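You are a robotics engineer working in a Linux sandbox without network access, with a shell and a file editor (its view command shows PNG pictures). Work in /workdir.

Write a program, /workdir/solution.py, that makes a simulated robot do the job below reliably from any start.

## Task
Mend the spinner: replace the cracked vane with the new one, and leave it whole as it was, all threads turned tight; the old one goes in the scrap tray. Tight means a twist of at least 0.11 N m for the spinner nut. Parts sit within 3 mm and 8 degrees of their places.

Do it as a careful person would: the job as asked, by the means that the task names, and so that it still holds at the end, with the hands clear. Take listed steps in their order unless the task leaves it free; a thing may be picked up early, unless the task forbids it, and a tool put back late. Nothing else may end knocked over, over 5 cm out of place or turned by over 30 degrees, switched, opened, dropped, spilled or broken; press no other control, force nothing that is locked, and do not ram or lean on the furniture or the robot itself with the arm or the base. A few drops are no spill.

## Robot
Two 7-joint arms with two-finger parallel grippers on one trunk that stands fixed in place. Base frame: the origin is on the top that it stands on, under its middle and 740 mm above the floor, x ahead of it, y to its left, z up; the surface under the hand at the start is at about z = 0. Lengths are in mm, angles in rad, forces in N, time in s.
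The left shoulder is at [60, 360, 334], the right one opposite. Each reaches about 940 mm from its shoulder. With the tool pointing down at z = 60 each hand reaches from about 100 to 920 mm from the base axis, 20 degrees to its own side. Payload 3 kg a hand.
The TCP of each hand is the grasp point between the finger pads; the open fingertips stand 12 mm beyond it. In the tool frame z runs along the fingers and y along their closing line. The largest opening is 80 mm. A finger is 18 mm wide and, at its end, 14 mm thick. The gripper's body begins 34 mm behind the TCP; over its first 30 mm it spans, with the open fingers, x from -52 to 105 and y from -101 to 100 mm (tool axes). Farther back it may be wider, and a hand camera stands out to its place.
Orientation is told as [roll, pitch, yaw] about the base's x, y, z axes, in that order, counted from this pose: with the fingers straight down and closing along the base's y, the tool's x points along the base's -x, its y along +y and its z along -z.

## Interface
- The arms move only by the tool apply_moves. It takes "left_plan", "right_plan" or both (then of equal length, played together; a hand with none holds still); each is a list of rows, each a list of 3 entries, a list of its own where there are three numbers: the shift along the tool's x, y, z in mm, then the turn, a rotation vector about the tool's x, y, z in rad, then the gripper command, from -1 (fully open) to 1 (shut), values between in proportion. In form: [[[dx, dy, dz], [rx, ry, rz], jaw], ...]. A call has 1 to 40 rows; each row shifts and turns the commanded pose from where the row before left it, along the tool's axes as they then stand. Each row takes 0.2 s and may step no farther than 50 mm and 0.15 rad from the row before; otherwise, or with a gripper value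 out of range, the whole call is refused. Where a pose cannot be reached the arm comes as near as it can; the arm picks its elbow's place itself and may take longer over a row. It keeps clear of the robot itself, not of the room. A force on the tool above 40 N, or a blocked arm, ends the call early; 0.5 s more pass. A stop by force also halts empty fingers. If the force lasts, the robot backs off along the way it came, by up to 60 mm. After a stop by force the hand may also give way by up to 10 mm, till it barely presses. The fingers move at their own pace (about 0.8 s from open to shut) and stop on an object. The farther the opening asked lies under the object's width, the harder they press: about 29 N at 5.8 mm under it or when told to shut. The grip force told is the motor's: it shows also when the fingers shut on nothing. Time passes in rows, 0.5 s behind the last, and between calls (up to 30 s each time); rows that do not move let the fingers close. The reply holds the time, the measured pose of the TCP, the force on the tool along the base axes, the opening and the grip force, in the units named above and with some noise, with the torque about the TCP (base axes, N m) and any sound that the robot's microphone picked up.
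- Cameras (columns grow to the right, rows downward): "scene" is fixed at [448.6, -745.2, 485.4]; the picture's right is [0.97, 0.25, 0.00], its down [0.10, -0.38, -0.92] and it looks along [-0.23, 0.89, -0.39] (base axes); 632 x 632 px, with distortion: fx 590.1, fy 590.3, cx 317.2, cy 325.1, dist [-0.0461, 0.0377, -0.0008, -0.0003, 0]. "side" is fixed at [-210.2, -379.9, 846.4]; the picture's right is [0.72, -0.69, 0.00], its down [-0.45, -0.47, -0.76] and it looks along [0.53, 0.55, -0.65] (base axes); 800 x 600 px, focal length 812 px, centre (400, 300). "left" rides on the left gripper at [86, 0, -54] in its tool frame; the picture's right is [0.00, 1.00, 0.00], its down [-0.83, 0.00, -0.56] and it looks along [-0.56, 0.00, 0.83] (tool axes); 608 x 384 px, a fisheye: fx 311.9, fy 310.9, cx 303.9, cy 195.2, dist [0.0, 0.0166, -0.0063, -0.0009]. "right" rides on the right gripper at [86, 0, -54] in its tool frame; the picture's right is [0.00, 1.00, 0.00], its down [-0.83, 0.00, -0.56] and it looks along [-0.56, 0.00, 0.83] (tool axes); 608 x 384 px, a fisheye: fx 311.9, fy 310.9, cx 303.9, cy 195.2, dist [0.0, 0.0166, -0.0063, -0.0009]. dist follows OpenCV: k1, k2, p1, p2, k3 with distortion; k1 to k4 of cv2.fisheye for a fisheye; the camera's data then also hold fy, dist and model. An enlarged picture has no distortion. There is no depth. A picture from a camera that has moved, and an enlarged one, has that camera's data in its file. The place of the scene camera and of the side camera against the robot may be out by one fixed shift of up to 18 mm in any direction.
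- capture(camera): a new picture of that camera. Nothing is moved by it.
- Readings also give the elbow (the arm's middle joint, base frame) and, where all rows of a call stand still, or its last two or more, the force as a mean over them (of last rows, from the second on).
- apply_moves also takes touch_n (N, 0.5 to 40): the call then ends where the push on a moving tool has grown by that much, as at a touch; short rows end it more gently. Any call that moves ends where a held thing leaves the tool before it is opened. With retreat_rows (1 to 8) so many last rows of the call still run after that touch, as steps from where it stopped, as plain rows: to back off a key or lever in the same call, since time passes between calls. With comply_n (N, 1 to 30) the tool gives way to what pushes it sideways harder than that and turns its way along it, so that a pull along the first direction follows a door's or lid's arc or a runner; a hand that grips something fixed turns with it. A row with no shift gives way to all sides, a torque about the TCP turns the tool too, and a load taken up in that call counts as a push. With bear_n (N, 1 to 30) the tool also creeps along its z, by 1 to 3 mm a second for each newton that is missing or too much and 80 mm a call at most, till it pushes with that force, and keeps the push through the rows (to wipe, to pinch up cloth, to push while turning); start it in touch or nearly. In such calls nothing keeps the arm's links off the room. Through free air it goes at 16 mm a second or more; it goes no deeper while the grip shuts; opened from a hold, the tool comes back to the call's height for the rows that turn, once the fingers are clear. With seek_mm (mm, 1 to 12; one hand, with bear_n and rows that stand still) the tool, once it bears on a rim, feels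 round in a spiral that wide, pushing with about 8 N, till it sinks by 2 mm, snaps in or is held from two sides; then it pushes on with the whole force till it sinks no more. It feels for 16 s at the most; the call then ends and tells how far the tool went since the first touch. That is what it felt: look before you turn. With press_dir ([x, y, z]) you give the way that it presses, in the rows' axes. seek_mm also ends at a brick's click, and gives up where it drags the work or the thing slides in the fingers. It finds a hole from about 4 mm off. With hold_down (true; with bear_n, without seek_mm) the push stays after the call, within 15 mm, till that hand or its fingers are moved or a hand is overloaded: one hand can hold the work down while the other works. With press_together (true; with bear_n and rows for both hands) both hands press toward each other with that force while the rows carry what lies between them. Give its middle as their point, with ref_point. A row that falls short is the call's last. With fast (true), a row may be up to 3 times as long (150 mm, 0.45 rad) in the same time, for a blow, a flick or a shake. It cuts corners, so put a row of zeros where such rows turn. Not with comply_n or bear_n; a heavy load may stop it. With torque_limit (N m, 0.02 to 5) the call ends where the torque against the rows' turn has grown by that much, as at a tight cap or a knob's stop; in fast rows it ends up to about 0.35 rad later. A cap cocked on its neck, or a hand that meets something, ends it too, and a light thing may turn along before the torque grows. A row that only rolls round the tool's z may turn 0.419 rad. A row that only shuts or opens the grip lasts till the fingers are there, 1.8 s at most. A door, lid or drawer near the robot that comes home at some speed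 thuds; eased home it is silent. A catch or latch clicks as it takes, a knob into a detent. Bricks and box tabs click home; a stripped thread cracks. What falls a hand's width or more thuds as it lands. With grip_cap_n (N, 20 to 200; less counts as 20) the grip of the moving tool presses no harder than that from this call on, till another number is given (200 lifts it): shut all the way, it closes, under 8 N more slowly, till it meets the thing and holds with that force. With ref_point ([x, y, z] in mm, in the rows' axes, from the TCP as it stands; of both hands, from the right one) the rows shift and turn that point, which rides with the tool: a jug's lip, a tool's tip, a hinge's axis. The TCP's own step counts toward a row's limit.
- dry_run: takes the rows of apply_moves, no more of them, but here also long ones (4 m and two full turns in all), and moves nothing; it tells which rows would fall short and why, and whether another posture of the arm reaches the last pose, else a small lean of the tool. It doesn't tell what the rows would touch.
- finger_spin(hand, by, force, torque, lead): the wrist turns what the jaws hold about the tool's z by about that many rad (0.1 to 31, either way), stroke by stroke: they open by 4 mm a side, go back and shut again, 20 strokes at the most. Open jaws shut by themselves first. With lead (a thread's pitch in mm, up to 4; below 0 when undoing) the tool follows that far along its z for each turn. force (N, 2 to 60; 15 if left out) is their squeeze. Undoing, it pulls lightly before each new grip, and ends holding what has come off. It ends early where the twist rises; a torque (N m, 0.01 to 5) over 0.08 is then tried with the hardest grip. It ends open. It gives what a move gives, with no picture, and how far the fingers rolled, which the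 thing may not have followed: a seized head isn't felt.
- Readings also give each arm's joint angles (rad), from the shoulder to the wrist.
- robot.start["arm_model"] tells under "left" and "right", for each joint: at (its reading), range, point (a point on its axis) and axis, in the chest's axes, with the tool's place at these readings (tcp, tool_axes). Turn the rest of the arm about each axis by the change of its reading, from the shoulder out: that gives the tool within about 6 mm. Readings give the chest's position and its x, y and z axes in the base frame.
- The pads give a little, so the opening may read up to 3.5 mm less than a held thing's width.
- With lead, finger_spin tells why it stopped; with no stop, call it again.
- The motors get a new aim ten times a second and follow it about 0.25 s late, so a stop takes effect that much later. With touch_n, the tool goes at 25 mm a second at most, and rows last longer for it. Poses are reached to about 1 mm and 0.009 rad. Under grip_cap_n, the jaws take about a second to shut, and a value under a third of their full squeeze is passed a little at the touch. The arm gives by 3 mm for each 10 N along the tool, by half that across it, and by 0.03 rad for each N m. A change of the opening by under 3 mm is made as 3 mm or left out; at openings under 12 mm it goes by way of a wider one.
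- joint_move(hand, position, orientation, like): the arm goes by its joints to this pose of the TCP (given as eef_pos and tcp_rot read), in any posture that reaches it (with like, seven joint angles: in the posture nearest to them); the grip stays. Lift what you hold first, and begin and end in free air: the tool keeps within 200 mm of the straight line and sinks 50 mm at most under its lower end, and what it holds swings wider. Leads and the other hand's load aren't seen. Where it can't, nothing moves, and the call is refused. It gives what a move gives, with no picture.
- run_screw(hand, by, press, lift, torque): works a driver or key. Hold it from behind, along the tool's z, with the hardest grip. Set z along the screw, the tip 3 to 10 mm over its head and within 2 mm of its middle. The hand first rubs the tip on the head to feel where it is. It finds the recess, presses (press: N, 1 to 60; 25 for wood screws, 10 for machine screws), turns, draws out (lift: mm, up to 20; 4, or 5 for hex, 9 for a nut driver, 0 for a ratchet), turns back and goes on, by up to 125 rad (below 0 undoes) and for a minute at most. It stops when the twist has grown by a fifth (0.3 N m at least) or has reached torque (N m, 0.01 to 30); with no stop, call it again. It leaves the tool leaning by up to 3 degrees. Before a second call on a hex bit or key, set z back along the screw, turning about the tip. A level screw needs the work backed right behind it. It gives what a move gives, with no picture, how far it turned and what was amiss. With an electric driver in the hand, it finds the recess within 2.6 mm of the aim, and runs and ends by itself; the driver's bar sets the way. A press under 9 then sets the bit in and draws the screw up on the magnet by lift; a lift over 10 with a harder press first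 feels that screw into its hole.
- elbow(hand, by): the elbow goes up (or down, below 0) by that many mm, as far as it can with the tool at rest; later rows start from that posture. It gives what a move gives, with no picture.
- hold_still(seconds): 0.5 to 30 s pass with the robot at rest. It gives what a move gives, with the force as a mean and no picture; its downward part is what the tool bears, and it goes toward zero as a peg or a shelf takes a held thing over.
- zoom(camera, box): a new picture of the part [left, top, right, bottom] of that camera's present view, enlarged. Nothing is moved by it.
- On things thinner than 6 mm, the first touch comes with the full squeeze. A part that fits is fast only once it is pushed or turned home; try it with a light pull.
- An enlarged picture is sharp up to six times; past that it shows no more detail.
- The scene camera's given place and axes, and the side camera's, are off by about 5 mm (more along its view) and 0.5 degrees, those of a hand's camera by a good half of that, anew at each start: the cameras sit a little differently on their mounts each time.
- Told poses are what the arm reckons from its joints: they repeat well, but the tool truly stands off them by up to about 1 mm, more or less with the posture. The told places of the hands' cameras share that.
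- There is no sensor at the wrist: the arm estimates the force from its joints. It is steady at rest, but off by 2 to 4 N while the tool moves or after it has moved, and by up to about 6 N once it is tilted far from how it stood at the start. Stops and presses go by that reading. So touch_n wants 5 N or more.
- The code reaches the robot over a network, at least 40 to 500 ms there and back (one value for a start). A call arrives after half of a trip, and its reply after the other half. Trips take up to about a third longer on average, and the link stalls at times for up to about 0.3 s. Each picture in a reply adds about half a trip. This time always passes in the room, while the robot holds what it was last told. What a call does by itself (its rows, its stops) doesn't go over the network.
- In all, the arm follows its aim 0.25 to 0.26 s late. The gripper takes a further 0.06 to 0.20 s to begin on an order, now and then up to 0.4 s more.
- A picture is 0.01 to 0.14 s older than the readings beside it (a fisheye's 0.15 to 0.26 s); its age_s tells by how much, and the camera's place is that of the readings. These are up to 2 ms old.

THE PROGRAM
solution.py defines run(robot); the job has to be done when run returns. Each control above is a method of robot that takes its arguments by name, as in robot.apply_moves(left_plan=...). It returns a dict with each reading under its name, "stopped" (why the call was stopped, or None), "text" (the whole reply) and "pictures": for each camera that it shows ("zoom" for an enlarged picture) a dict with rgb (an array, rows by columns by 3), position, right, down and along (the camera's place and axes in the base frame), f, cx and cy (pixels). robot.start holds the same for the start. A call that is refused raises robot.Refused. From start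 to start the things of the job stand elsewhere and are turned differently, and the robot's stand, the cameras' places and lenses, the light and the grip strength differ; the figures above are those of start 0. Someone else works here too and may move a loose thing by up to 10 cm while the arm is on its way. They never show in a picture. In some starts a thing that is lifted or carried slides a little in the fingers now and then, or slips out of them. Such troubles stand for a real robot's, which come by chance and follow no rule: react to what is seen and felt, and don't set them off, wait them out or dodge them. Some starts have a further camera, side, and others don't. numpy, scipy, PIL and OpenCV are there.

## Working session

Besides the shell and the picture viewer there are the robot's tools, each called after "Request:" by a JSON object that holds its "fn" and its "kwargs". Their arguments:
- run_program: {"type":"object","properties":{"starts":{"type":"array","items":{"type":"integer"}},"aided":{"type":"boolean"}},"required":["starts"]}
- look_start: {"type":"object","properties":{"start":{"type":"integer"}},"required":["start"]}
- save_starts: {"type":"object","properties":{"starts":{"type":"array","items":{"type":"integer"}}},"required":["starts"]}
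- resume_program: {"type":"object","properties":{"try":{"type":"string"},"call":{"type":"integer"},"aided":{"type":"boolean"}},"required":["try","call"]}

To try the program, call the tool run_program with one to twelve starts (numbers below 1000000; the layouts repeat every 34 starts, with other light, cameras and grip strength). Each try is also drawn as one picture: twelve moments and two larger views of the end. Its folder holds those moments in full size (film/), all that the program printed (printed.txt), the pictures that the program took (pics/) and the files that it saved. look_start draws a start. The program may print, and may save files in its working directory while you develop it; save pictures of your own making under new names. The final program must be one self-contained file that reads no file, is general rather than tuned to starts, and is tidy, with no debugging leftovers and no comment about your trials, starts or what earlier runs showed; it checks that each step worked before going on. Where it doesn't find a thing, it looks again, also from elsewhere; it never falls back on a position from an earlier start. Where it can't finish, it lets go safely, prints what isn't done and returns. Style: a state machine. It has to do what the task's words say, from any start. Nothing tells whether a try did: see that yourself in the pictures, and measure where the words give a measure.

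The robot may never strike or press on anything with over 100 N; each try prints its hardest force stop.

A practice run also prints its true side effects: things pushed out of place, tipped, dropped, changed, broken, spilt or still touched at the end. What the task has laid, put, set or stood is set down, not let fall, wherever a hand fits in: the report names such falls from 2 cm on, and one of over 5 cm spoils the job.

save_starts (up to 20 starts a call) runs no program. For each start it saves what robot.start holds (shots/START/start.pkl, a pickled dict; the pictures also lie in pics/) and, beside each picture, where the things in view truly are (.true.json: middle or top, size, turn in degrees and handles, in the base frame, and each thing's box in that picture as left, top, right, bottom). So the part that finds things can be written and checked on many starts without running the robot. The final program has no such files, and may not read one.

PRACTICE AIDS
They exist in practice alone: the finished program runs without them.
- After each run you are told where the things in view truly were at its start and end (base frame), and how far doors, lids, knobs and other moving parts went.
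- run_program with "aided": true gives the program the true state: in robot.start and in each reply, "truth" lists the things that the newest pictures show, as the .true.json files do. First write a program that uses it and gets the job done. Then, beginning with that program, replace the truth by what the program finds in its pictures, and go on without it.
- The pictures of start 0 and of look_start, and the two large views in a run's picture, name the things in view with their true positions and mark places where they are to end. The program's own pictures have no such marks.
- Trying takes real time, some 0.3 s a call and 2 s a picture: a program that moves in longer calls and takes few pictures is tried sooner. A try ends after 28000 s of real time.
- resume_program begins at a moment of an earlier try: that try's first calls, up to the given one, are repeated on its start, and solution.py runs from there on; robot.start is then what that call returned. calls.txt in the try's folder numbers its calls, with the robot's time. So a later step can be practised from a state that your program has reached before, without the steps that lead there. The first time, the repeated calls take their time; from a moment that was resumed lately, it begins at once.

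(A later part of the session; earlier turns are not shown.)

```bash
cd /workdir && ls && cat lib0.py && cat kin.py && cat a1.py
```

```text
a1.py
e1.py
e2.py
e3.py
e4.py
e5.py
kin.py
lib0.py
my
pics
runs
sheet.py
shots
solution.py
start0
t1.py
t2.py
import numpy as np, cv2
from scipy.spatial.transform import Rotation as Rot
R0 = np.diag([-1., 1., -1.])
def rot_of(rpy): return Rot.from_euler('xyz', rpy).as_matrix() @ R0
def rpy_of(R): return Rot.from_matrix(R @ R0.T).as_euler('xyz')
def down(yaw, pitch=0.): return Rot.from_euler('z', yaw).as_matrix() @ Rot.from_euler('y', pitch).as_matrix() @ R0
def project(pic, P):
    P = np.atleast_2d(np.asarray(P, float)) - pic['position']
    x, y, z = P @ pic['right'], P @ pic['down'], P @ pic['along']
    f, fy = pic['f'], pic.get('fy', pic['f'])
    m = pic.get('model')
    if m == 'fisheye':
        r = np.hypot(x, y) + 1e-9; th = np.arctan2(r, z); k = pic['dist']
        td = th * (1 + k[0]*th**2 + k[1]*th**4 + k[2]*th**6 + k[3]*th**8)
        a, b = x / r * td, y / r * td
    else:
        a, b = x / z, y / z
        if m == 'radial':
            k1, k2, p1, p2, k3 = pic['dist']; r2 = a*a + b*b; g = 1 + k1*r2 + k2*r2**2 + k3*r2**3
            a, b = a*g + 2*p1*a*b + p2*(r2 + 2*a*a), b*g + p1*(r2 + 2*b*b) + 2*p2*a*b
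    return np.c_[pic['cx'] + f*a, pic['cy'] + fy*b]
class Bot:
    def __init__(s, robot):
        s.r = robot; s.last = robot.start
        s.p = {h: np.array(robot.start[h+'_eef_pos'], float) for h in ('left', 'right')}
        s.R = {h: rot_of(robot.start[h+'_tcp_rot']) for h in ('left', 'right')}
        s.jaw = {h: (-1. if robot.start[h+'_opening']>70 else 1.) for h in ('left','right')}
    def sync(s, h):
        s.p[h] = np.array(s.last[h+'_eef_pos'], float); s.R[h] = rot_of(s.last[h+'_tcp_rot'])
    def rows(s, h, p, R=None, jaw=None, step=40, astep=.14, still=0):
        R = s.R[h] if R is None else R
        if jaw is not None: s.jaw[h] = jaw
        p = np.asarray(p, float); rv = Rot.from_matrix(s.R[h].T @ R).as_rotvec()
        n = int(max(1, np.ceil(np.linalg.norm(p - s.p[h]) / step), np.ceil(np.linalg.norm(rv) / astep)))
        out = []; Rc = s.R[h]
        for i in range(n):
            out.append([(Rc.T @ (p - s.p[h]) / n).tolist(), (rv / n).tolist(), s.jaw[h]])
            Rc = Rc @ Rot.from_rotvec(rv / n).as_matrix()
        out += [[[0,0,0],[0,0,0],s.jaw[h]]]*still
        s.p[h], s.R[h] = p, R
        return out
    def show(s, h, tag=''):
        r = s.last
        print(tag, h, 't', r['clock'], 'p', r[h+'_eef_pos'], 'rot', r[h+'_tcp_rot'], 'F', r[h+'_ft_force'], 'M', r[h+'_moment'], 'open', r[h+'_opening'], r[h+'_grip_force'], 'stop', r['stopped'], 'q', r[h+'_joint angles'], 'pics', list(r.get('pictures',{})))
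    def go(s, h, p, R=None, jaw=None, step=40, still=0, tag='', **kw):
        rows = s.rows(h, p, R, jaw, step, still=still)
        for i in range(0, len(rows), 40):
            s.last = s.r.apply_moves(**{h+'_plan': rows[i:i+40]}, **kw)
            if s.last['stopped']: s.sync(h); break
        s.show(h, tag)
        return s.last
def save(name, pic):
    import pickle
    cv2.imwrite(name + '.png', pic['rgb'][:, :, ::-1]); pickle.dump(pic, open(name + '.pkl', 'wb'))
from lib0 import *
import pickle, json, glob
class Kin:
    def __init__(s, m, chest=(0,0,334.)):
        s.q0=np.array(m['at']); s.lo,s.hi=np.array(m['range']).T
        s.pt=np.array(m['point'])+chest; s.ax=np.array(m['axis']); s.ax/=np.linalg.norm(s.ax,axis=1)[:,None]
        s.tcp=np.array(m['tcp'])+chest; s.R=Rot.from_matrix(np.array(m['tool_axes']).T).as_matrix()
    def fk(s,q):
        R=np.eye(3); t=np.zeros(3); P=[];A=[]
        Ms=Rot.from_rotvec(s.ax*(q-s.q0)[:,None]).as_matrix()
        for i in range(7):
            P.append(R@s.pt[i]+t); A.append(R@s.ax[i])
            t=t+R@(s.pt[i]-Ms[i]@s.pt[i]); R=R@Ms[i]
        return R@s.tcp+t,R@s.R,np.array(P),np.array(A)
    def ik(s,p,R,q,margin=0.05,it=60):
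        q=q.copy()
        for _ in range(it):
            pp,RR,P,A=s.fk(q)
            e=np.r_[(p-pp)/300,Rot.from_matrix(R@RR.T).as_rotvec()]
            if np.abs(e).max()<1e-3: return q,True
            J=np.r_[np.cross(A,pp-P).T/300,A.T]
            e*=min(1,0.3/np.linalg.norm(e))
            w=np.ones(7)
            for k in range(2):
                dq=(J*w).T@np.linalg.solve((J*w)@(J*w).T+1e-4*np.eye(6),e)*w
                bad=((q+dq>s.hi-margin)|(q+dq<s.lo+margin))&(w>0)
                if not bad.any() or k: break
                w[bad]=0.02
            q=np.clip(q+dq,s.lo+margin,s.hi-margin)
        return q,False
def layout(sn):
    T={}
    for f in glob.glob(f'shots/{sn}/pics/*.true.json'):
        for t in json.load(open(f))['things']: T[t['name']]=t
    return T
def tilted(az,th,inside):
    """hand stands out toward azimuth az, leaning by th"""
    return down(az,th) if inside else down(az+np.pi,-th)
import numpy as np, cv2, pickle
from scipy.spatial.transform import Rotation as Rot
DOWN = np.diag([-1., 1., -1.])
UP = np.array([0, 0, 1.])
def frame(angles): return Rot.from_euler('xyz', angles).as_matrix() @ DOWN
def wrap(a, period=2*np.pi): return (a + period/2) % period - period/2
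def heading(a): return np.array([np.cos(a), np.sin(a), 0.])
rad = np.radians
def project(pic, P):
    P = np.atleast_2d(np.asarray(P, float)) - pic['position']
    x, y, z = P @ pic['right'], P @ pic['down'], P @ pic['along']
    f, fy = pic['f'], pic.get('fy', pic['f'])
    r = np.hypot(x, y) + 1e-9; th = np.arctan2(r, z); k = pic['dist']
    td = th * (1 + k[0]*th**2 + k[1]*th**4 + k[2]*th**6 + k[3]*th**8)
    return np.c_[pic['cx'] + f*x/r*td, pic['cy'] + fy*y/r*td]

class Arm:
    def __init__(s, job, name):
        s.job, s.name = job, name
        s.shoulder = np.array([60, 360 if name == 'left' else -360, 334.])
        s.jaw = -1.
    def get(s, k): return s.job.last[s.name + '_' + k]
    @property
    def p(s): return np.array(s.get('eef_pos'), float)
    def bearing(s, p): return np.arctan2(p[1]-s.shoulder[1], p[0]-s.shoulder[0])
    @property
    def angles(s):
        a = np.array(s.get('tcp_rot'), float)
        g = s.bearing(s.p) + s.get('joint angles')[6] * (1 if s.name == 'left' else -1)
        a[2] = g + wrap(a[2] - g)
        return a
    def rows(s, way, step=40):
        p, a = s.p, s.angles; rows = []
        for q, b in way:
            q = np.asarray(q, float); b = a if b is None else np.asarray(b, float)
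            n = int(max(1, np.ceil(np.linalg.norm(q-p)/step), np.ceil(np.linalg.norm(b-a)/0.13)))
            R = frame(a)
            for i in range(1, n+1):
                R2 = frame(a + (b-a)*i/n)
                rows.append([(R.T @ (q-p)/n).tolist(), Rot.from_matrix(R.T @ R2).as_rotvec().tolist(), s.jaw]); R = R2
            p, a = q, b
        return rows
    def play(s, rows, tag='', **kw):
        for i in range(0, len(rows), 40):
            r = s.job.last = s.job.robot.apply_moves(**{s.name+'_plan': rows[i:i+40]}, **kw)
            if r['stopped']: break
        s.show(tag); return r['stopped']
    def show(s, tag):
        r = s.job.last
        extra = [l for l in r['text'].split('\n') if not l.startswith(('left', 'right', 'chest', 'clock'))]
        print(f"{r['clock']:6.1f} {s.name[0]} {tag:10s}", 'p', s.get('eef_pos'), 'a', s.get('tcp_rot'), 'F', s.get('ft_force'), 'o', s.get('opening'), s.get('grip_force'), 'q', np.round(s.get('joint angles'), 2).tolist(), extra or '')
    def go(s, p, a=None, step=40, tag='go', **kw): return s.play(s.rows([(p, a)], step), tag, **kw)
    def settle(s, p, a):
        for _ in range(2):
            if np.linalg.norm(s.p - p) < .35 and np.abs(s.angles - a).max() < .004: break
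            s.go(p, a, tag='settle')
    def travel(s, p, a, z=290):
        here = s.p; p = np.asarray(p, float)
        way = [([*here[:2], max(z, here[2])], None), ([*p[:2], max(z, p[2])], a), (p, a)]
        return s.play(s.rows(way), 'travel')
    def set_jaw(s, opening, **kw):
        s.jaw = float(np.clip(1 - opening/40, -1, 1))
        return s.play([[[0,0,0],[0,0,0],s.jaw]]*3, 'jaw', **kw)

PARTS = dict(nut=(26, 14, 0, 15, 'spinner nut'), washer=(27.5, 9, 20, 16, 'thrust washer'), green=(21, 40, 45, 40, 'green vane'),
             spacer=(17.5, 14, 45, 16.5, 'vane spacer'), cracked=(21, 40, 45, 40, 'cracked vane'), new=(21, 40, 45, 40, 'new vane'))
SEAT = dict(nut=201, washer=190, green=150, spacer=136, cracked=96, new=96)

class Job:
    def __init__(s, robot):
        s.robot, s.last = robot, robot.start
        s.L, s.R = Arm(s, 'left'), Arm(s, 'right')
        s.T = {}; s.n = 0; s.upd(robot.start)
    def upd(s, r):
        for t in r.get('truth', []):
            n = t['name']
            if n == 'vane spacer' and abs(t['centre'][2] - 89) < 1.5 and 'spinner foot' in s.T and np.hypot(*(np.array(t['centre'][:2]) - s.T['spinner foot']['centre'][:2])) < 3: n = 'low spacer'
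            if 'centre' not in t: continue
            if n in s.T and (np.abs(np.array(t['centre']) - s.T[n]['centre']).max() > 1.5 or abs(t['yaw'] - s.T[n]['yaw']) > 1.5 or abs(t['tilt'] - s.T[n]['tilt']) > 1.5):
                print('        moved', n, t['centre'], t['yaw'], t['tilt'])
            s.T[n] = t
    def snap(s, arm, tag, P=None, half=50):
        r = s.robot.capture(camera=arm.name); s.upd(r); pic = r['pictures'][arm.name]
        rec = dict(tag=tag, arm=arm.name, full=pic, truth=r['truth'], p=arm.p, a=arm.angles, opening=arm.get('opening'))
        if P is not None:
            u, v = project(pic, P)[0]
            u = np.clip(u, half, 608-half); v = np.clip(v, half, 384-half)
            rec['zoom'] = s.robot.zoom(camera=arm.name, box=[int(u-half), int(v-half), int(u+half), int(v+half)])['pictures']['zoom']
        pickle.dump(rec, open(f'd{s.n:02d}_{tag}.pkl', 'wb')); s.n += 1
    def where(s, part):
        t = s.T[PARTS[part][4]]; c = np.array(t['centre']); c[2] -= PARTS[part][1]/2
        return c, rad(t['yaw'])
    def axis(s): return np.array([*s.T['spinner foot']['centre'][:2], 0.])
    def tcp(s, part, c, az):
        w, h, tilt, gz, _ = PARTS[part]
        return c + gz*UP + heading(az) * (3 if tilt > 30 else 0), np.array([0, rad(tilt), az])
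    def pick(s, arm, part, az, on_rod):
        w, h = PARTS[part][:2]
        arm.jaw = 1 - (w + 14)/40
        for _ in range(3):
            c, yaw = s.where(part); p, a = s.tcp(part, c, az)
            hover = p + 35*UP
            if on_rod: hover[2] = 250
            arm.travel(hover, a) if np.linalg.norm((hover - arm.p)[:2]) > 20 else arm.go(hover, a)
            s.snap(arm, 'hover_' + part, c + h*UP, 45)
            if np.linalg.norm(s.where(part)[0] - c) < 3: break
        arm.settle(hover, a)
        arm.go(p, a, step=15, touch_n=10, tag='down')
        s.snap(arm, 'at_' + part, c + h*UP)
        arm.settle(p, a)
        arm.set_jaw(0)
        s.snap(arm, 'shut_' + part)
        if part == 'nut':
            for k in range(5):
                r = s.last = s.robot.finger_spin(hand='right', by=-31, lead=-1.0, force=20, torque=0.5); arm.show('spin')
                if 'come off' in r['text']: break
            arm.jaw = 1.
        top = 217 + 12 + PARTS[part][3] if on_rod else p[2] + 25
        arm.go([*arm.p[:2], top], step=15, touch_n=12, tag='lift')
        s.snap(arm, 'held_' + part, arm.p)
        c2, yaw2 = s.where(part)
        print('   held offset', (c2 - arm.p).round(1), 'tilt', s.T[PARTS[part][4]]['tilt'])
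        return wrap(yaw2 - arm.angles[2])
    def put(s, arm, part, c, az):
        p, a = s.tcp(part, c, az)
        arm.travel(p + 35*UP, a)
        s.snap(arm, 'carried_' + part, arm.p)
        off = s.where(part)[0] - arm.p
        print('   held offset', off.round(1), 'tilt', s.T[PARTS[part][4]]['tilt'])
        p = c - off
        arm.go(p, a, step=12, touch_n=10, tag='down')
        arm.set_jaw(PARTS[part][0] + 14)
        arm.go(p + 35*UP, a, step=20, tag='up')
        s.snap(arm, 'put_' + part, c + PARTS[part][1]*UP, 45)
    def fit(s, arm, part, az):
        for _ in range(3):
            S = s.axis()
            p, a = s.tcp(part, S + 232*UP, az)
            arm.travel(p + 25*heading(az), a)
            s.snap(arm, 'beside_' + part, S + 217*UP, 45)
            if np.linalg.norm(S - s.axis()) < 3: break
        s.snap(arm, 'carried_' + part, arm.p)
        off = s.where(part)[0] - arm.p
        print('   held offset', off.round(1), 'tilt', s.T[PARTS[part][4]]['tilt'])
        arm.go(S + 221*UP - off, a); arm.settle(S + 221*UP - off, a)
        if part == 'nut':
            arm.go(S + 212*UP - off, a, step=4, touch_n=6, tag='down')
            s.snap(arm, 'on_' + part, arm.p)
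            for k in range(5):
                r = s.last = s.robot.finger_spin(hand='right', by=31, lead=1.0, force=20, torque=0.16); arm.show('spin')
                s.snap(arm, 'spun', arm.p)
                if r['stopped'] or 'stopped' in r['text']: break
            arm.jaw = 0.
        else:
            arm.go(S + (SEAT[part])*UP - off, a, step=12, touch_n=10, tag='down')
            s.snap(arm, 'on_' + part)
            arm.set_jaw(PARTS[part][0] + 14)
        arm.go([*arm.p[:2], 250], step=30, tag='up')
        s.snap(arm, 'fitted_' + part, S + (SEAT[part] + PARTS[part][1])*UP, 45)

def run(robot):
    j = Job(robot); L, R = j.L, j.R
    restL = ([430, 420, 440], [0, rad(20), 0]); restR = ([380, -560, 380], [0, 0, -0.3])
    L.travel(*restL, z=380)
    R.travel([330, 40, 400], [0, rad(34), rad(20)], z=380)
    j.snap(R, 'survey', [300, 50, 0], 190)
    S = j.axis(); yv = rad(j.T['spinner foot']['yaw'])
    j.pick(R, 'nut', R.bearing(S), True)
    R.travel(*restR)
    S = j.axis(); yv = rad(j.T['spinner foot']['yaw'])
    N, yn = j.where('new'); bu = wrap(yn + np.pi/2, np.pi); u, v = heading(bu), heading(bu + np.pi/2)
    cands = L.bearing(S) + rad(np.arange(-40, 61, 5))
    az = min(cands, key=lambda z: abs(wrap(z - yv - np.pi/2, np.pi)) + 0.5*abs(z - L.bearing(S) - 0.3))
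    delta = wrap(az - yv - np.pi/2, np.pi)
    print('az', np.degrees(az), 'delta', np.degrees(delta))
    spots = dict(washer=N + 45*u + 75*v, spacer=N + 45*u - 40*v, green=N + 125*u + 30*v)
    azs = dict(washer=bu, spacer=bu + 0.3, green=bu + max(delta, 0))
    for part in ('washer', 'green', 'spacer'):
        j.pick(L, part, az, True)
        j.put(L, part, spots[part], azs[part])
    rel = j.pick(L, 'cracked', az, True)
    j.snap(L, 'tray')
    tr = np.array(j.T['scrap tray']['centre']); tr[2] = 4
    azt = L.bearing(tr) + rad(75); want = rad(j.T['scrap tray']['yaw']) - rel
    azt += np.clip(wrap(want - azt, np.pi), -.5, .5)
    j.put(L, 'cracked', tr, azt)
    rel = j.pick(L, 'new', bu + delta, False)
    j.fit(L, 'new', az + wrap(yv - rel - az, np.pi))
    for part in ('spacer', 'green', 'washer'):
        rel = j.pick(L, part, azs[part], False)
        j.fit(L, part, az + wrap(yv - rel - az, np.pi) if part == 'green' else az)
    L.travel(*restL)
    j.fit(R, 'nut', R.bearing(j.axis()))
    R.travel(*restR)
```

```bash
cd /workdir && cat e5.py && cat runs/009_start2/log.txt | cut -c1-260 && nproc && free -g
```

```text
LOG = open('log.txt', 'w', buffering=1)
def log(*a): print(*a, file=LOG)
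def run(robot):
    b = Bot(robot); b.show = lambda *a: None
    T = {t['name']: t for t in robot.start['truth']}
    S = np.array(T['spinner foot']['centre']); S[2] = 0
    def tr(r): return [(t['name'][8:], t.get('centre'), t['yaw'], t.get('tilt')) for t in r.get('truth', []) if t['name'] in ('spinner nut', 'spinner foot')]
    def play(rows, tag, **kw):
        b.last = r = robot.apply_moves(right_plan=rows, **kw)
        extra = [l for l in r['text'].split('\n') if not l.startswith(('left', 'right', 'chest', 'clock'))]
        log(f"{r['clock']:5.1f} {tag:8s}", (np.array(r['right_eef_pos']) - S).round(1), r['right_tcp_rot'], r['right_ft_force'], r['right_moment'][2], r['right_opening'], r['right_grip_force'], r['right_joint angles'][6], extra, tr(r))
        return r
    def look(name):
        r = robot.capture(camera='right'); pic = r['pictures']['right']; log('   look', tr(r))
        save(name, robot.zoom(camera='right', box=[244, 250, 364, 370])['pictures']['zoom'])
    b.go('left', [450, 420, 420])
    bear = np.arctan2(S[1] + 360, S[0] - 60)
    yaw = bear - 1.7
    b.go('right', [S[0], S[1], 330], down(yaw), jaw=0.1)
    b.go('right', [S[0], S[1], 214], down(yaw))
    look('n0')
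    OPEN = 0.12
    def jaw(j): return [[[0,0,0],[0,0,0],j]]
    def turn(a, dz, j, rate=.418):
        n = int(np.ceil(abs(a)/rate)); return [[[0,0,-dz/n],[0,0,-a/n],j]]*n
    A = 5.0; lead = 1/(2*np.pi)
    play(jaw(1), 'shut')
    for k in range(4): play(turn(.06, 0, 1, .03), 'break')
    play(turn(A-.24, A*lead, 1), 'undo')
    for k in range(8):
        play(jaw(OPEN) + turn(-A, 0, OPEN) + jaw(1) + turn(A, A*lead, 1), 'undo')
    look('n1')
    for k in range(3): play([[[0,0,-2],[0,0,0],1]]+jaw(1)*2, 'pull')
    play([[[0,0,-5],[0,0,0],1]]*3, 'pull')
    look('n2')
    play([[[0,0,5],[0,0,0],1]]*3, 'down')
    for k in range(4): play([[[0,0,2],[0,0,0],1]]+jaw(1)*2, 'down')
    look('n3')
    for k in range(7):
        play(turn(-A, -A*lead*(k>0), 1) + jaw(OPEN) + turn(A, 0, OPEN) + jaw(1), 'do')
    look('n4')
    for k in range(12):
        r = play(turn(-.8, -.8*lead, 1, .04), 'tighten', torque_limit=0.15)
        if r['stopped']: break
        if k % 6 == 5: play(jaw(OPEN) + turn(4.8, 0, OPEN) + jaw(1), 'back')
    look('n5')
    for k in range(8): play(turn(-.03, 0, 1, .03)+jaw(1)*2, 'more')
    look('n6')
   look [('foot', [240.0, 89.0, 108.0], -108.0, 0), ('nut', [240.0, 89.0, 208.0], -108.0, 0)]
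  7.3 shut     [-2.000e-01 -1.000e-01  2.138e+02] [0.0, 0.0, -0.51] [-0.1, 1.6, -1.7] 0.0 24.8 44.0 1.686 ['head pan, tilt: [0.195, 1.148]'] [('foot', [240.0, 89.0, 108.0], -108.0, 0), ('nut', [240.0, 89.0, 208.0], -108.0, 0)]
  8.3 break    [-1.000e-01  1.000e-01  2.138e+02] [-0.002, 0.0, -0.455] [-1.2, 1.0, 0.6] -0.13 24.8 44.3 1.632 ['head pan, tilt: [0.195, 1.148]'] [('foot', [240.0, 89.0, 108.0], -108.0, 0), ('nut', [240.0, 89.0, 208.0], -105.0, 0)]
  9.4 break    [ -0.3  -0.4 213.8] [-0.001, 0.0, -0.396] [-3.2, -3.2, -0.1] -0.04 24.8 43.9 1.573 ['head pan, tilt: [0.195, 1.148]'] [('foot', [239.0, 88.0, 108.0], -107.0, 0), ('nut', [239.0, 88.0, 208.0], -102.0, 0)]
 10.4 break    [ -0.3  -0.4 213.8] [-0.002, 0.0, -0.337] [-1.4, 0.5, -0.3] -0.16 24.8 43.4 1.513 ['head pan, tilt: [0.195, 1.148]'] [('foot', [239.0, 88.0, 108.0], -107.0, 0), ('nut', [239.0, 88.0, 208.0], -98.0, 0)]
 11.4 break    [ -0.3  -0.4 213.8] [-0.002, 0.0, -0.274] [-1.8, -0.1, -0.2] -0.14 24.8 43.4 1.45 ['head pan, tilt: [0.195, 1.148]'] [('foot', [239.0, 88.0, 108.0], -107.0, 0), ('nut', [239.0, 88.0, 208.0], -95.0, 0)]
 14.4 undo     [ -0.8  -0.9 214.6] [-0.005, 0.002, -1.791] [-3.5, -0.9, -0.9] -0.05 24.8 43.6 -3.323 ['head pan, tilt: [0.195, 1.148]'] [('foot', [240.0, 88.0, 108.0], -107.0, 0), ('nut', [240.0, 88.0, 208.0], 179.0, 0)]
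 21.1 undo     [ -0.8  -0.7 215.8] [-0.004, 0.002, -1.784] [-3.9, -2.4, -0.1] -0.07 24.8 44.1 -3.33 ['head pan, tilt: [0.195, 1.148]'] [('foot', [240.0, 88.0, 108.0], -106.0, 0), ('nut', [240.0, 89.0, 209.0], 107.0, 0)]
 27.7 undo     [ -0.4  -1.2 217.2] [-0.005, 0.002, -1.784] [-4.6, -1.8, -0.6] 0.01 24.8 43.8 -3.332 ['head pan, tilt: [0.195, 1.148]'] [('foot', [240.0, 88.0, 108.0], -106.0, 0), ('nut', [240.0, 88.0, 210.0], 35.0, 0)]
 35.2 undo     [ -0.5  -0.9 218.4] [-0.002, 0.0, -1.79] [-3.4, -1.6, -0.3] -0.07 24.4 44.1 -3.323 ['head pan, tilt: [0.195, 1.148]'] [('foot', [240.0, 88.0, 108.0], -106.0, 0), ('nut', [240.0, 88.0, 211.0], -37.0, 0)]
 42.1 undo     [ -0.3  -1.  219.1] [-0.002, 0.0, -1.789] [-1.2, -2.8, 0.8] 0.0 24.4 44.0 -3.325 ['head pan, tilt: [0.195, 1.148]'] [('foot', [240.0, 88.0, 108.0], -106.0, 0), ('nut', [240.0, 88.0, 212.0], -109.0, 0)]
 48.9 undo     [-1.000e-01 -1.000e+00  2.206e+02] [-0.003, 0.0, -1.79] [-1.1, -3.2, -0.4] 0.03 24.4 44.0 -3.327 ['head pan, tilt: [0.195, 1.148]'] [('foot', [240.0, 88.0, 108.0], -106.0, 0), ('nut', [240.0, 88.0, 213.0], 178.0, 0)]
 55.5 undo     [ -0.3  -0.9 221.6] [-0.002, 0.0, -1.788] [-4.5, -1.9, -0.2] 0.02 24.4 43.5 -3.328 ['head pan, tilt: [0.195, 1.148]'] [('foot', [240.0, 88.0, 108.0], -106.0, 0), ('nut', [240.0, 88.0, 213.0], 106.0, 0)]
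 62.2 undo     [ 2.000e-01 -6.000e-01  2.234e+02] [-0.002, -0.005, -1.791] [-2.3, -2.1, -0.5] 0.01 24.8 44.7 -3.323 ['head pan, tilt: [0.195, 1.148]'] [('foot', [240.0, 88.0, 108.0], -106.0, 0), ('nut', [240.0, 88.0, 215.0], 34.0, 0)]
 69.0 undo     [ -0.3  -0.6 223.8] [0.0, -0.002, -1.788] [-1.3, -2.5, -0.7] -0.01 24.4 44.2 -3.327 ['head pan, tilt: [0.195, 1.148]'] [('foot', [240.0, 88.0, 108.0], -106.0, 0), ('nut', [240.0, 88.0, 214.0], -38.0, 0)]
   look [('foot', [240.0, 88.0, 108.0], -106.0, 0), ('nut', [240.0, 88.0, 214.0], -38.0, 0)]
 70.6 pull     [  0.   -0.6 225.8] [0.0, 0.0, -1.793] [-3.5, 0.5, -1.9] 0.0 24.4 43.3 -3.325 ['head pan, tilt: [0.195, 1.148]'] [('foot', [240.0, 87.0, 108.0], -106.0, 0), ('nut', [240.0, 88.0, 216.0], -38.0, 0)]
 71.9 pull     [-1.000e-01 -6.000e-01  2.288e+02] [0.0, 0.0, -1.793] [-2.3, -0.8, -1.7] -0.05 24.4 43.9 -3.328 ['head pan, tilt: [0.195, 1.148]'] [('foot', [240.0, 87.0, 108.0], -106.0, 0), ('nut', [240.0, 88.0, 219.0], -38.0, 0)]
 73.1 pull     [ 1.000e-01 -6.000e-01  2.304e+02] [0.0, 0.0, -1.793] [-1.2, 0.6, -1.0] -0.05 24.4 44.0 -3.33 ['head pan, tilt: [0.195, 1.148]'] [('foot', [240.0, 87.0, 108.0], -106.0, 0), ('nut', [240.0, 88.0, 221.0], -38.0, 0)]
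 74.3 pull     [ 1.000e-01 -6.000e-01  2.457e+02] [0.0, 0.0, -1.793] [-1.9, -0.1, -1.1] -0.07 24.4 44.0 -3.344 ['head pan, tilt: [0.195, 1.148]'] [('foot', [240.0, 87.0, 108.0], -106.0, 0), ('nut', [241.0, 88.0, 236.0], -38.0, 0)]
   look [('foot', [240.0, 87.0, 108.0], -106.0, 0), ('nut', [240.0, 88.0, 236.0], -38.0, 0)]
 76.0 down     [-2.000e-01 -4.000e-01  2.303e+02] [0.0, -0.002, -1.793] [-3.6, -0.7, 2.0] 0.03 24.4 43.6 -3.33 ['head pan, tilt: [0.195, 1.148]'] [('foot', [240.0, 87.0, 108.0], -106.0, 0), ('nut', [240.0, 88.0, 221.0], -38.0, 0)]
 77.3 down     [  0.   -0.6 228.6] [0.0, 0.0, -1.793] [-1.7, 0.2, -0.7] 0.06 24.4 44.4 -3.328 ['head pan, tilt: [0.195, 1.148]'] [('foot', [240.0, 87.0, 108.0], -106.0, 0), ('nut', [240.0, 88.0, 219.0], -38.0, 0)]
 78.5 down     [-1.00e-01 -8.00e-01  2.27e+02] [0.0, 0.0, -1.793] [-1.3, 0.0, 0.6] 0.0 24.4 43.9 -3.327 ['head pan, tilt: [0.195, 1.148]'] [('foot', [240.0, 87.0, 108.0], -106.0, 0), ('nut', [240.0, 88.0, 217.0], -38.0, 0)]
 79.7 down     [ -0.3  -0.8 224.4] [0.0, -0.002, -1.793] [-1.3, 0.0, -1.0] -0.01 24.4 44.0 -3.325 ['head pan, tilt: [0.195, 1.148]'] [('foot', [240.0, 88.0, 108.0], -106.0, 0), ('nut', [240.0, 88.0, 215.0], -38.0, 0)]
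 81.0 down     [-2.000e-01 -6.000e-01  2.231e+02] [0.0, -0.002, -1.793] [-4.1, -2.4, 4.0] -0.04 24.4 43.9 -3.323 ['head pan, tilt: [0.195, 1.148]'] [('foot', [240.0, 88.0, 108.0], -106.0, 0), ('nut', [240.0, 88.0, 214.0], -37.0, 0)]
   look [('foot', [240.0, 88.0, 108.0], -106.0, 0), ('nut', [240.0, 88.0, 214.0], -37.0, 0)]
 88.0 do       [-2.000e-01 -3.000e-01  2.222e+02] [0.005, -0.004, -1.792] [-1.8, 0.0, -1.3] 0.07 24.1 44.0 -3.314 ['head pan, tilt: [0.195, 1.148]'] [('foot', [240.0, 88.0, 108.0], -106.0, 0), ('nut', [240.0, 88.0, 213.0], 41.0, 0)]
 94.9 do       [0.000e+00 2.000e-01 2.214e+02] [0.0, 0.003, -1.794] [-1.5, 0.0, -0.5] -0.02 24.1 44.3 -3.32 ['head pan, tilt: [0.195, 1.148]'] [('foot', [240.0, 88.0, 108.0], -106.0, 0), ('nut', [240.0, 88.0, 212.0], 116.0, 0)]
101.5 do       [-1.000e-01 -2.000e-01  2.197e+02] [0.002, 0.003, -1.794] [-1.6, -0.4, 0.5] 0.11 24.4 43.8 -3.316 ['head pan, tilt: [0.195, 1.148]'] [('foot', [240.0, 88.0, 108.0], -106.0, 0), ('nut', [240.0, 88.0, 211.0], -170.0, 0)]
108.3 do       [ -0.3  -0.3 218.7] [0.002, 0.002, -1.791] [-4.4, 0.7, 0.0] 0.01 24.4 43.9 -3.318 ['head pan, tilt: [0.195, 1.148]'] [('foot', [240.0, 88.0, 108.0], -106.0, 0), ('nut', [240.0, 88.0, 210.0], -97.0, 0)]
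115.0 do       [  0.   -0.3 217.8] [0.002, 0.002, -1.794] [-4.2, 1.4, 0.3] 0.09 24.4 44.5 -3.314 ['head pan, tilt: [0.195, 1.148]'] [('foot', [240.0, 88.0, 108.0], -106.0, 0), ('nut', [240.0, 88.0, 210.0], -24.0, 0)]
121.6 do       [-1.000e-01 -2.000e-01  2.161e+02] [0.004, 0.003, -1.796] [-3.8, -0.3, 0.2] 0.05 24.8 43.6 -3.307 ['head pan, tilt: [0.195, 1.148]'] [('foot', [240.0, 88.0, 108.0], -106.0, 0), ('nut', [240.0, 88.0, 209.0], 52.0, 0)]
128.6 do       [-1.000e-01 -2.000e-01  2.151e+02] [0.0, 0.002, -1.796] [-2.9, 1.4, -0.2] 0.04 24.8 43.8 -3.311 ['head pan, tilt: [0.195, 1.148]'] [('foot', [240.0, 88.0, 108.0], -106.0, 0), ('nut', [240.0, 88.0, 208.0], 124.0, 0)]
   look [('foot', [240.0, 88.0, 108.0], -106.0, 0), ('nut', [240.0, 88.0, 208.0], 124.0, 0)]
134.5 tighten  [ 1.00e-01 -4.00e-01  2.15e+02] [0.002, 0.0, -2.592] [-1.6, -0.3, 0.0] -0.04 24.8 44.1 -2.513 ['head pan, tilt: [0.195, 1.148]'] [('foot', [240.0, 88.0, 108.0], -106.0, 0), ('nut', [240.0, 88.0, 208.0], 79.0, 0)]
138.8 tighten  [ 2.000e-01 -7.000e-01  2.149e+02] [0.002, 0.0, 3.091] [-0.8, -0.3, -0.8] 0.11 24.8 44.1 -1.916 ['head pan, tilt: [0.195, 1.148]', 'stopped in row 16 (right hand): the torque grew by the amount asked; the commanded pose is now the measured one']
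   look [('foot', [240.0, 88.0, 108.0], -106.0, 0), ('nut', [240.0, 88.0, 208.0], 44.0, 0)]
140.5 more     [ 2.000e-01 -7.000e-01  2.149e+02] [0.002, 0.0, 3.06] [-1.5, 0.1, -0.8] 0.12 24.8 44.3 -1.883 ['head pan, tilt: [0.195, 1.148]'] [('foot', [240.0, 88.0, 108.0], -106.0, 0), ('nut', [240.0, 88.0, 208.0], 42.0, 0)]
141.7 more     [ 2.000e-01 -7.000e-01  2.149e+02] [0.002, 0.0, 3.033] [-3.0, 1.0, -0.4] 0.06 24.8 44.2 -1.859 ['head pan, tilt: [0.195, 1.148]'] [('foot', [240.0, 88.0, 108.0], -106.0, 0), ('nut', [240.0, 88.0, 208.0], 41.0, 0)]
143.0 more     [ 2.000e-01 -7.000e-01  2.148e+02] [0.0, 0.0, 3.002] [-2.1, 0.6, -0.4] 0.09 24.8 44.4 -1.826 ['head pan, tilt: [0.195, 1.148]'] [('foot', [240.0, 88.0, 108.0], -106.0, 0), ('nut', [240.0, 88.0, 208.0], 39.0, 0)]
144.4 more     [  0.   -1.  214.7] [0.0, 0.0, 2.969] [-1.2, -0.3, -0.8] 0.02 24.8 44.0 -1.794 ['head pan, tilt: [0.195, 1.148]'] [('foot', [240.0, 88.0, 108.0], -106.0, 0), ('nut', [240.0, 88.0, 208.0], 37.0, 0)]
145.7 more     [  0.   -1.  214.7] [0.0, 0.0, 2.939] [-2.8, 0.5, 0.2] 0.01 24.8 43.8 -1.765 ['head pan, tilt: [0.195, 1.148]'] [('foot', [240.0, 88.0, 108.0], -106.0, 0), ('nut', [240.0, 88.0, 208.0], 35.0, 0)]
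146.9 more     [  0.   -1.  214.7] [0.0, 0.0, 2.911] [-2.2, 0.0, 0.5] -0.01 24.8 44.5 -1.735 ['head pan, tilt: [0.195, 1.148]'] [('foot', [240.0, 88.0, 108.0], -106.0, 0), ('nut', [240.0, 88.0, 208.0], 34.0, 0)]
148.1 more     [  0.   -1.  214.7] [0.0, 0.0, 2.878] [-0.9, -0.3, 0.0] -0.05 24.8 44.1 -1.703 ['head pan, tilt: [0.195, 1.148]'] [('foot', [240.0, 88.0, 108.0], -106.0, 0), ('nut', [240.0, 88.0, 208.0], 32.0, 0)]
149.4 more     [  0.   -1.  214.7] [0.0, 0.0, 2.852] [-0.7, 1.3, 0.9] -0.03 24.8 44.0 -1.677 ['head pan, tilt: [0.195, 1.148]'] [('foot', [240.0, 88.0, 108.0], -106.0, 0), ('nut', [240.0, 88.0, 208.0], 30.0, 0)]
   look [('foot', [240.0, 88.0, 108.0], -106.0, 0), ('nut', [240.0, 88.0, 208.0], 30.0, 0)]
2
               total        used        free      shared  buff/cache   available
Mem:               3           0           3           0           0           3
Swap:              0           0           0
```

```bash
cd /workdir && sed -e "s/\['head pan[^]]*\]'\]//; s/'head pan[^]]*\]'//" runs/009_start0/log.txt | cut -c1-250 | (head -7; echo ...; tail -18); cat shots/0/pics/*scene*.true.json | python3 -m json.tool | head -80
```

```text
   look [('foot', [260.0, 123.0, 108.0], -63.0, 0), ('nut', [260.0, 123.0, 208.0], -63.0, 0)]
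  5.6 shut     [ -0.6  -0.4 214.2] [0.0, 0.0, -0.517] [-0.6, -1.1, 0.5] 0.01 24.3 29.1 1.745 [] [('foot', [260.0, 123.0, 108.0], -63.0, 0), ('nut', [260.0, 123.0, 208.0], -63.0, 0)]
  6.5 break    [ -0.6  -0.5 214.2] [-0.002, 0.0, -0.464] [0.2, 0.3, 0.0] -0.14 24.3 29.3 1.691 [] [('foot', [260.0, 123.0, 108.0], -63.0, 0), ('nut', [260.0, 123.0, 208.0], -61.0, 0)]
  7.5 break    [ -0.6  -0.6 214.2] [-0.002, 0.0, -0.408] [0.5, -0.9, -0.4] -0.16 24.3 29.0 1.635 [] [('foot', [260.0, 123.0, 108.0], -63.0, 0), ('nut', [260.0, 123.0, 208.0], -58.0, 0)]
  8.4 break    [ -0.7  -0.6 214.2] [-0.002, 0.0, -0.347] [0.6, -1.9, 0.9] -0.09 24.3 29.0 1.574 [] [('foot', [260.0, 123.0, 108.0], -63.0, 0), ('nut', [260.0, 123.0, 208.0], -55.0, 0)]
  9.4 break    [ -0.7  -0.7 214.2] [0.0, 0.0, -0.281] [0.8, 0.0, -1.2] -0.1 24.3 28.8 1.508 [] [('foot', [260.0, 123.0, 108.0], -63.0, 0), ('nut', [260.0, 123.0, 208.0], -51.0, 0)]
 12.4 undo     [ -0.8   0.6 215. ] [0.004, -0.002, -1.799] [2.0, 2.7, 0.6] 0.16 24.3 28.7 -3.203 [] [('foot', [259.0, 123.0, 108.0], -61.0, 0), ('nut', [259.0, 123.0, 208.0], -138.0, 0)]
...
, [260.0, 123.0, 208.0], -11.0, 0)]
153.7 more     [-1.000e-01 -1.000e-01  2.147e+02] [0.002, 0.0, 1.323] [1.9, 0.4, 1.9] 0.29 25.1 29.0 -0.087 [] [('foot', [260.0, 123.0, 108.0], -68.0, 0), ('nut', [260.0, 123.0, 208.0], -11.0, 0)]
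154.8 more     [-1.000e-01 -3.000e-01  2.146e+02] [0.005, 0.002, 1.292] [0.1, -1.2, 1.7] 0.11 25.1 29.1 -0.059 [] [('foot', [260.0, 123.0, 108.0], -68.0, 0), ('nut', [260.0, 123.0, 208.0], -11.0, 0)]
156.0 more     [-1.000e-01 -1.000e-01  2.146e+02] [0.002, 0.0, 1.258] [0.1, -0.2, 1.9] 0.18 25.1 29.6 -0.023 [] [('foot', [260.0, 123.0, 108.0], -68.0, 0), ('nut', [260.0, 123.0, 208.0], -11.0, 0)]
   look [('foot', [260.0, 123.0, 108.0], -68.0, 0), ('nut', [260.0, 123.0, 208.0], -11.0, 0)]
{
    "time_s": 0.0,
    "things": [
        {
            "name": "spinner foot",
            "centre": [
                260.0,
                123.0,
                108.0
            ],
            "size": [
                120.0,
                120.0,
                217.0
            ],
            "yaw": -63.0,
            "tilt": 0,
            "foot_top_z": [
                0.0,
                217.0
            ],
            "box": [
                303,
                268,
                374,
                407
            ]
        },
        {
            "name": "red vane",
            "centre": [
                260.0,
                123.0,
                62.0
            ],
            "size": [
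                142.0,
                21.0,
                40.0
            ],
            "yaw": -63.0,
            "tilt": 0,
            "foot_top_z": [
                42.0,
                82.0
            ],
            "box": [
                327,
                333,
                351,
                384
            ]
        },
        {
            "name": "vane spacer",
            "centre": [
                260.0,
                123.0,
                89.0
            ],
            "size": [
                18.0,
                17.0,
                14.0
            ],
            "yaw": -63.0,
            "tilt": 0,
            "foot_top_z": [
                82.0,
                96.0
            ],
            "box": [
                334,
                341,
                345,
                349
            ]
        },
        {
            "name": "new vane",
```

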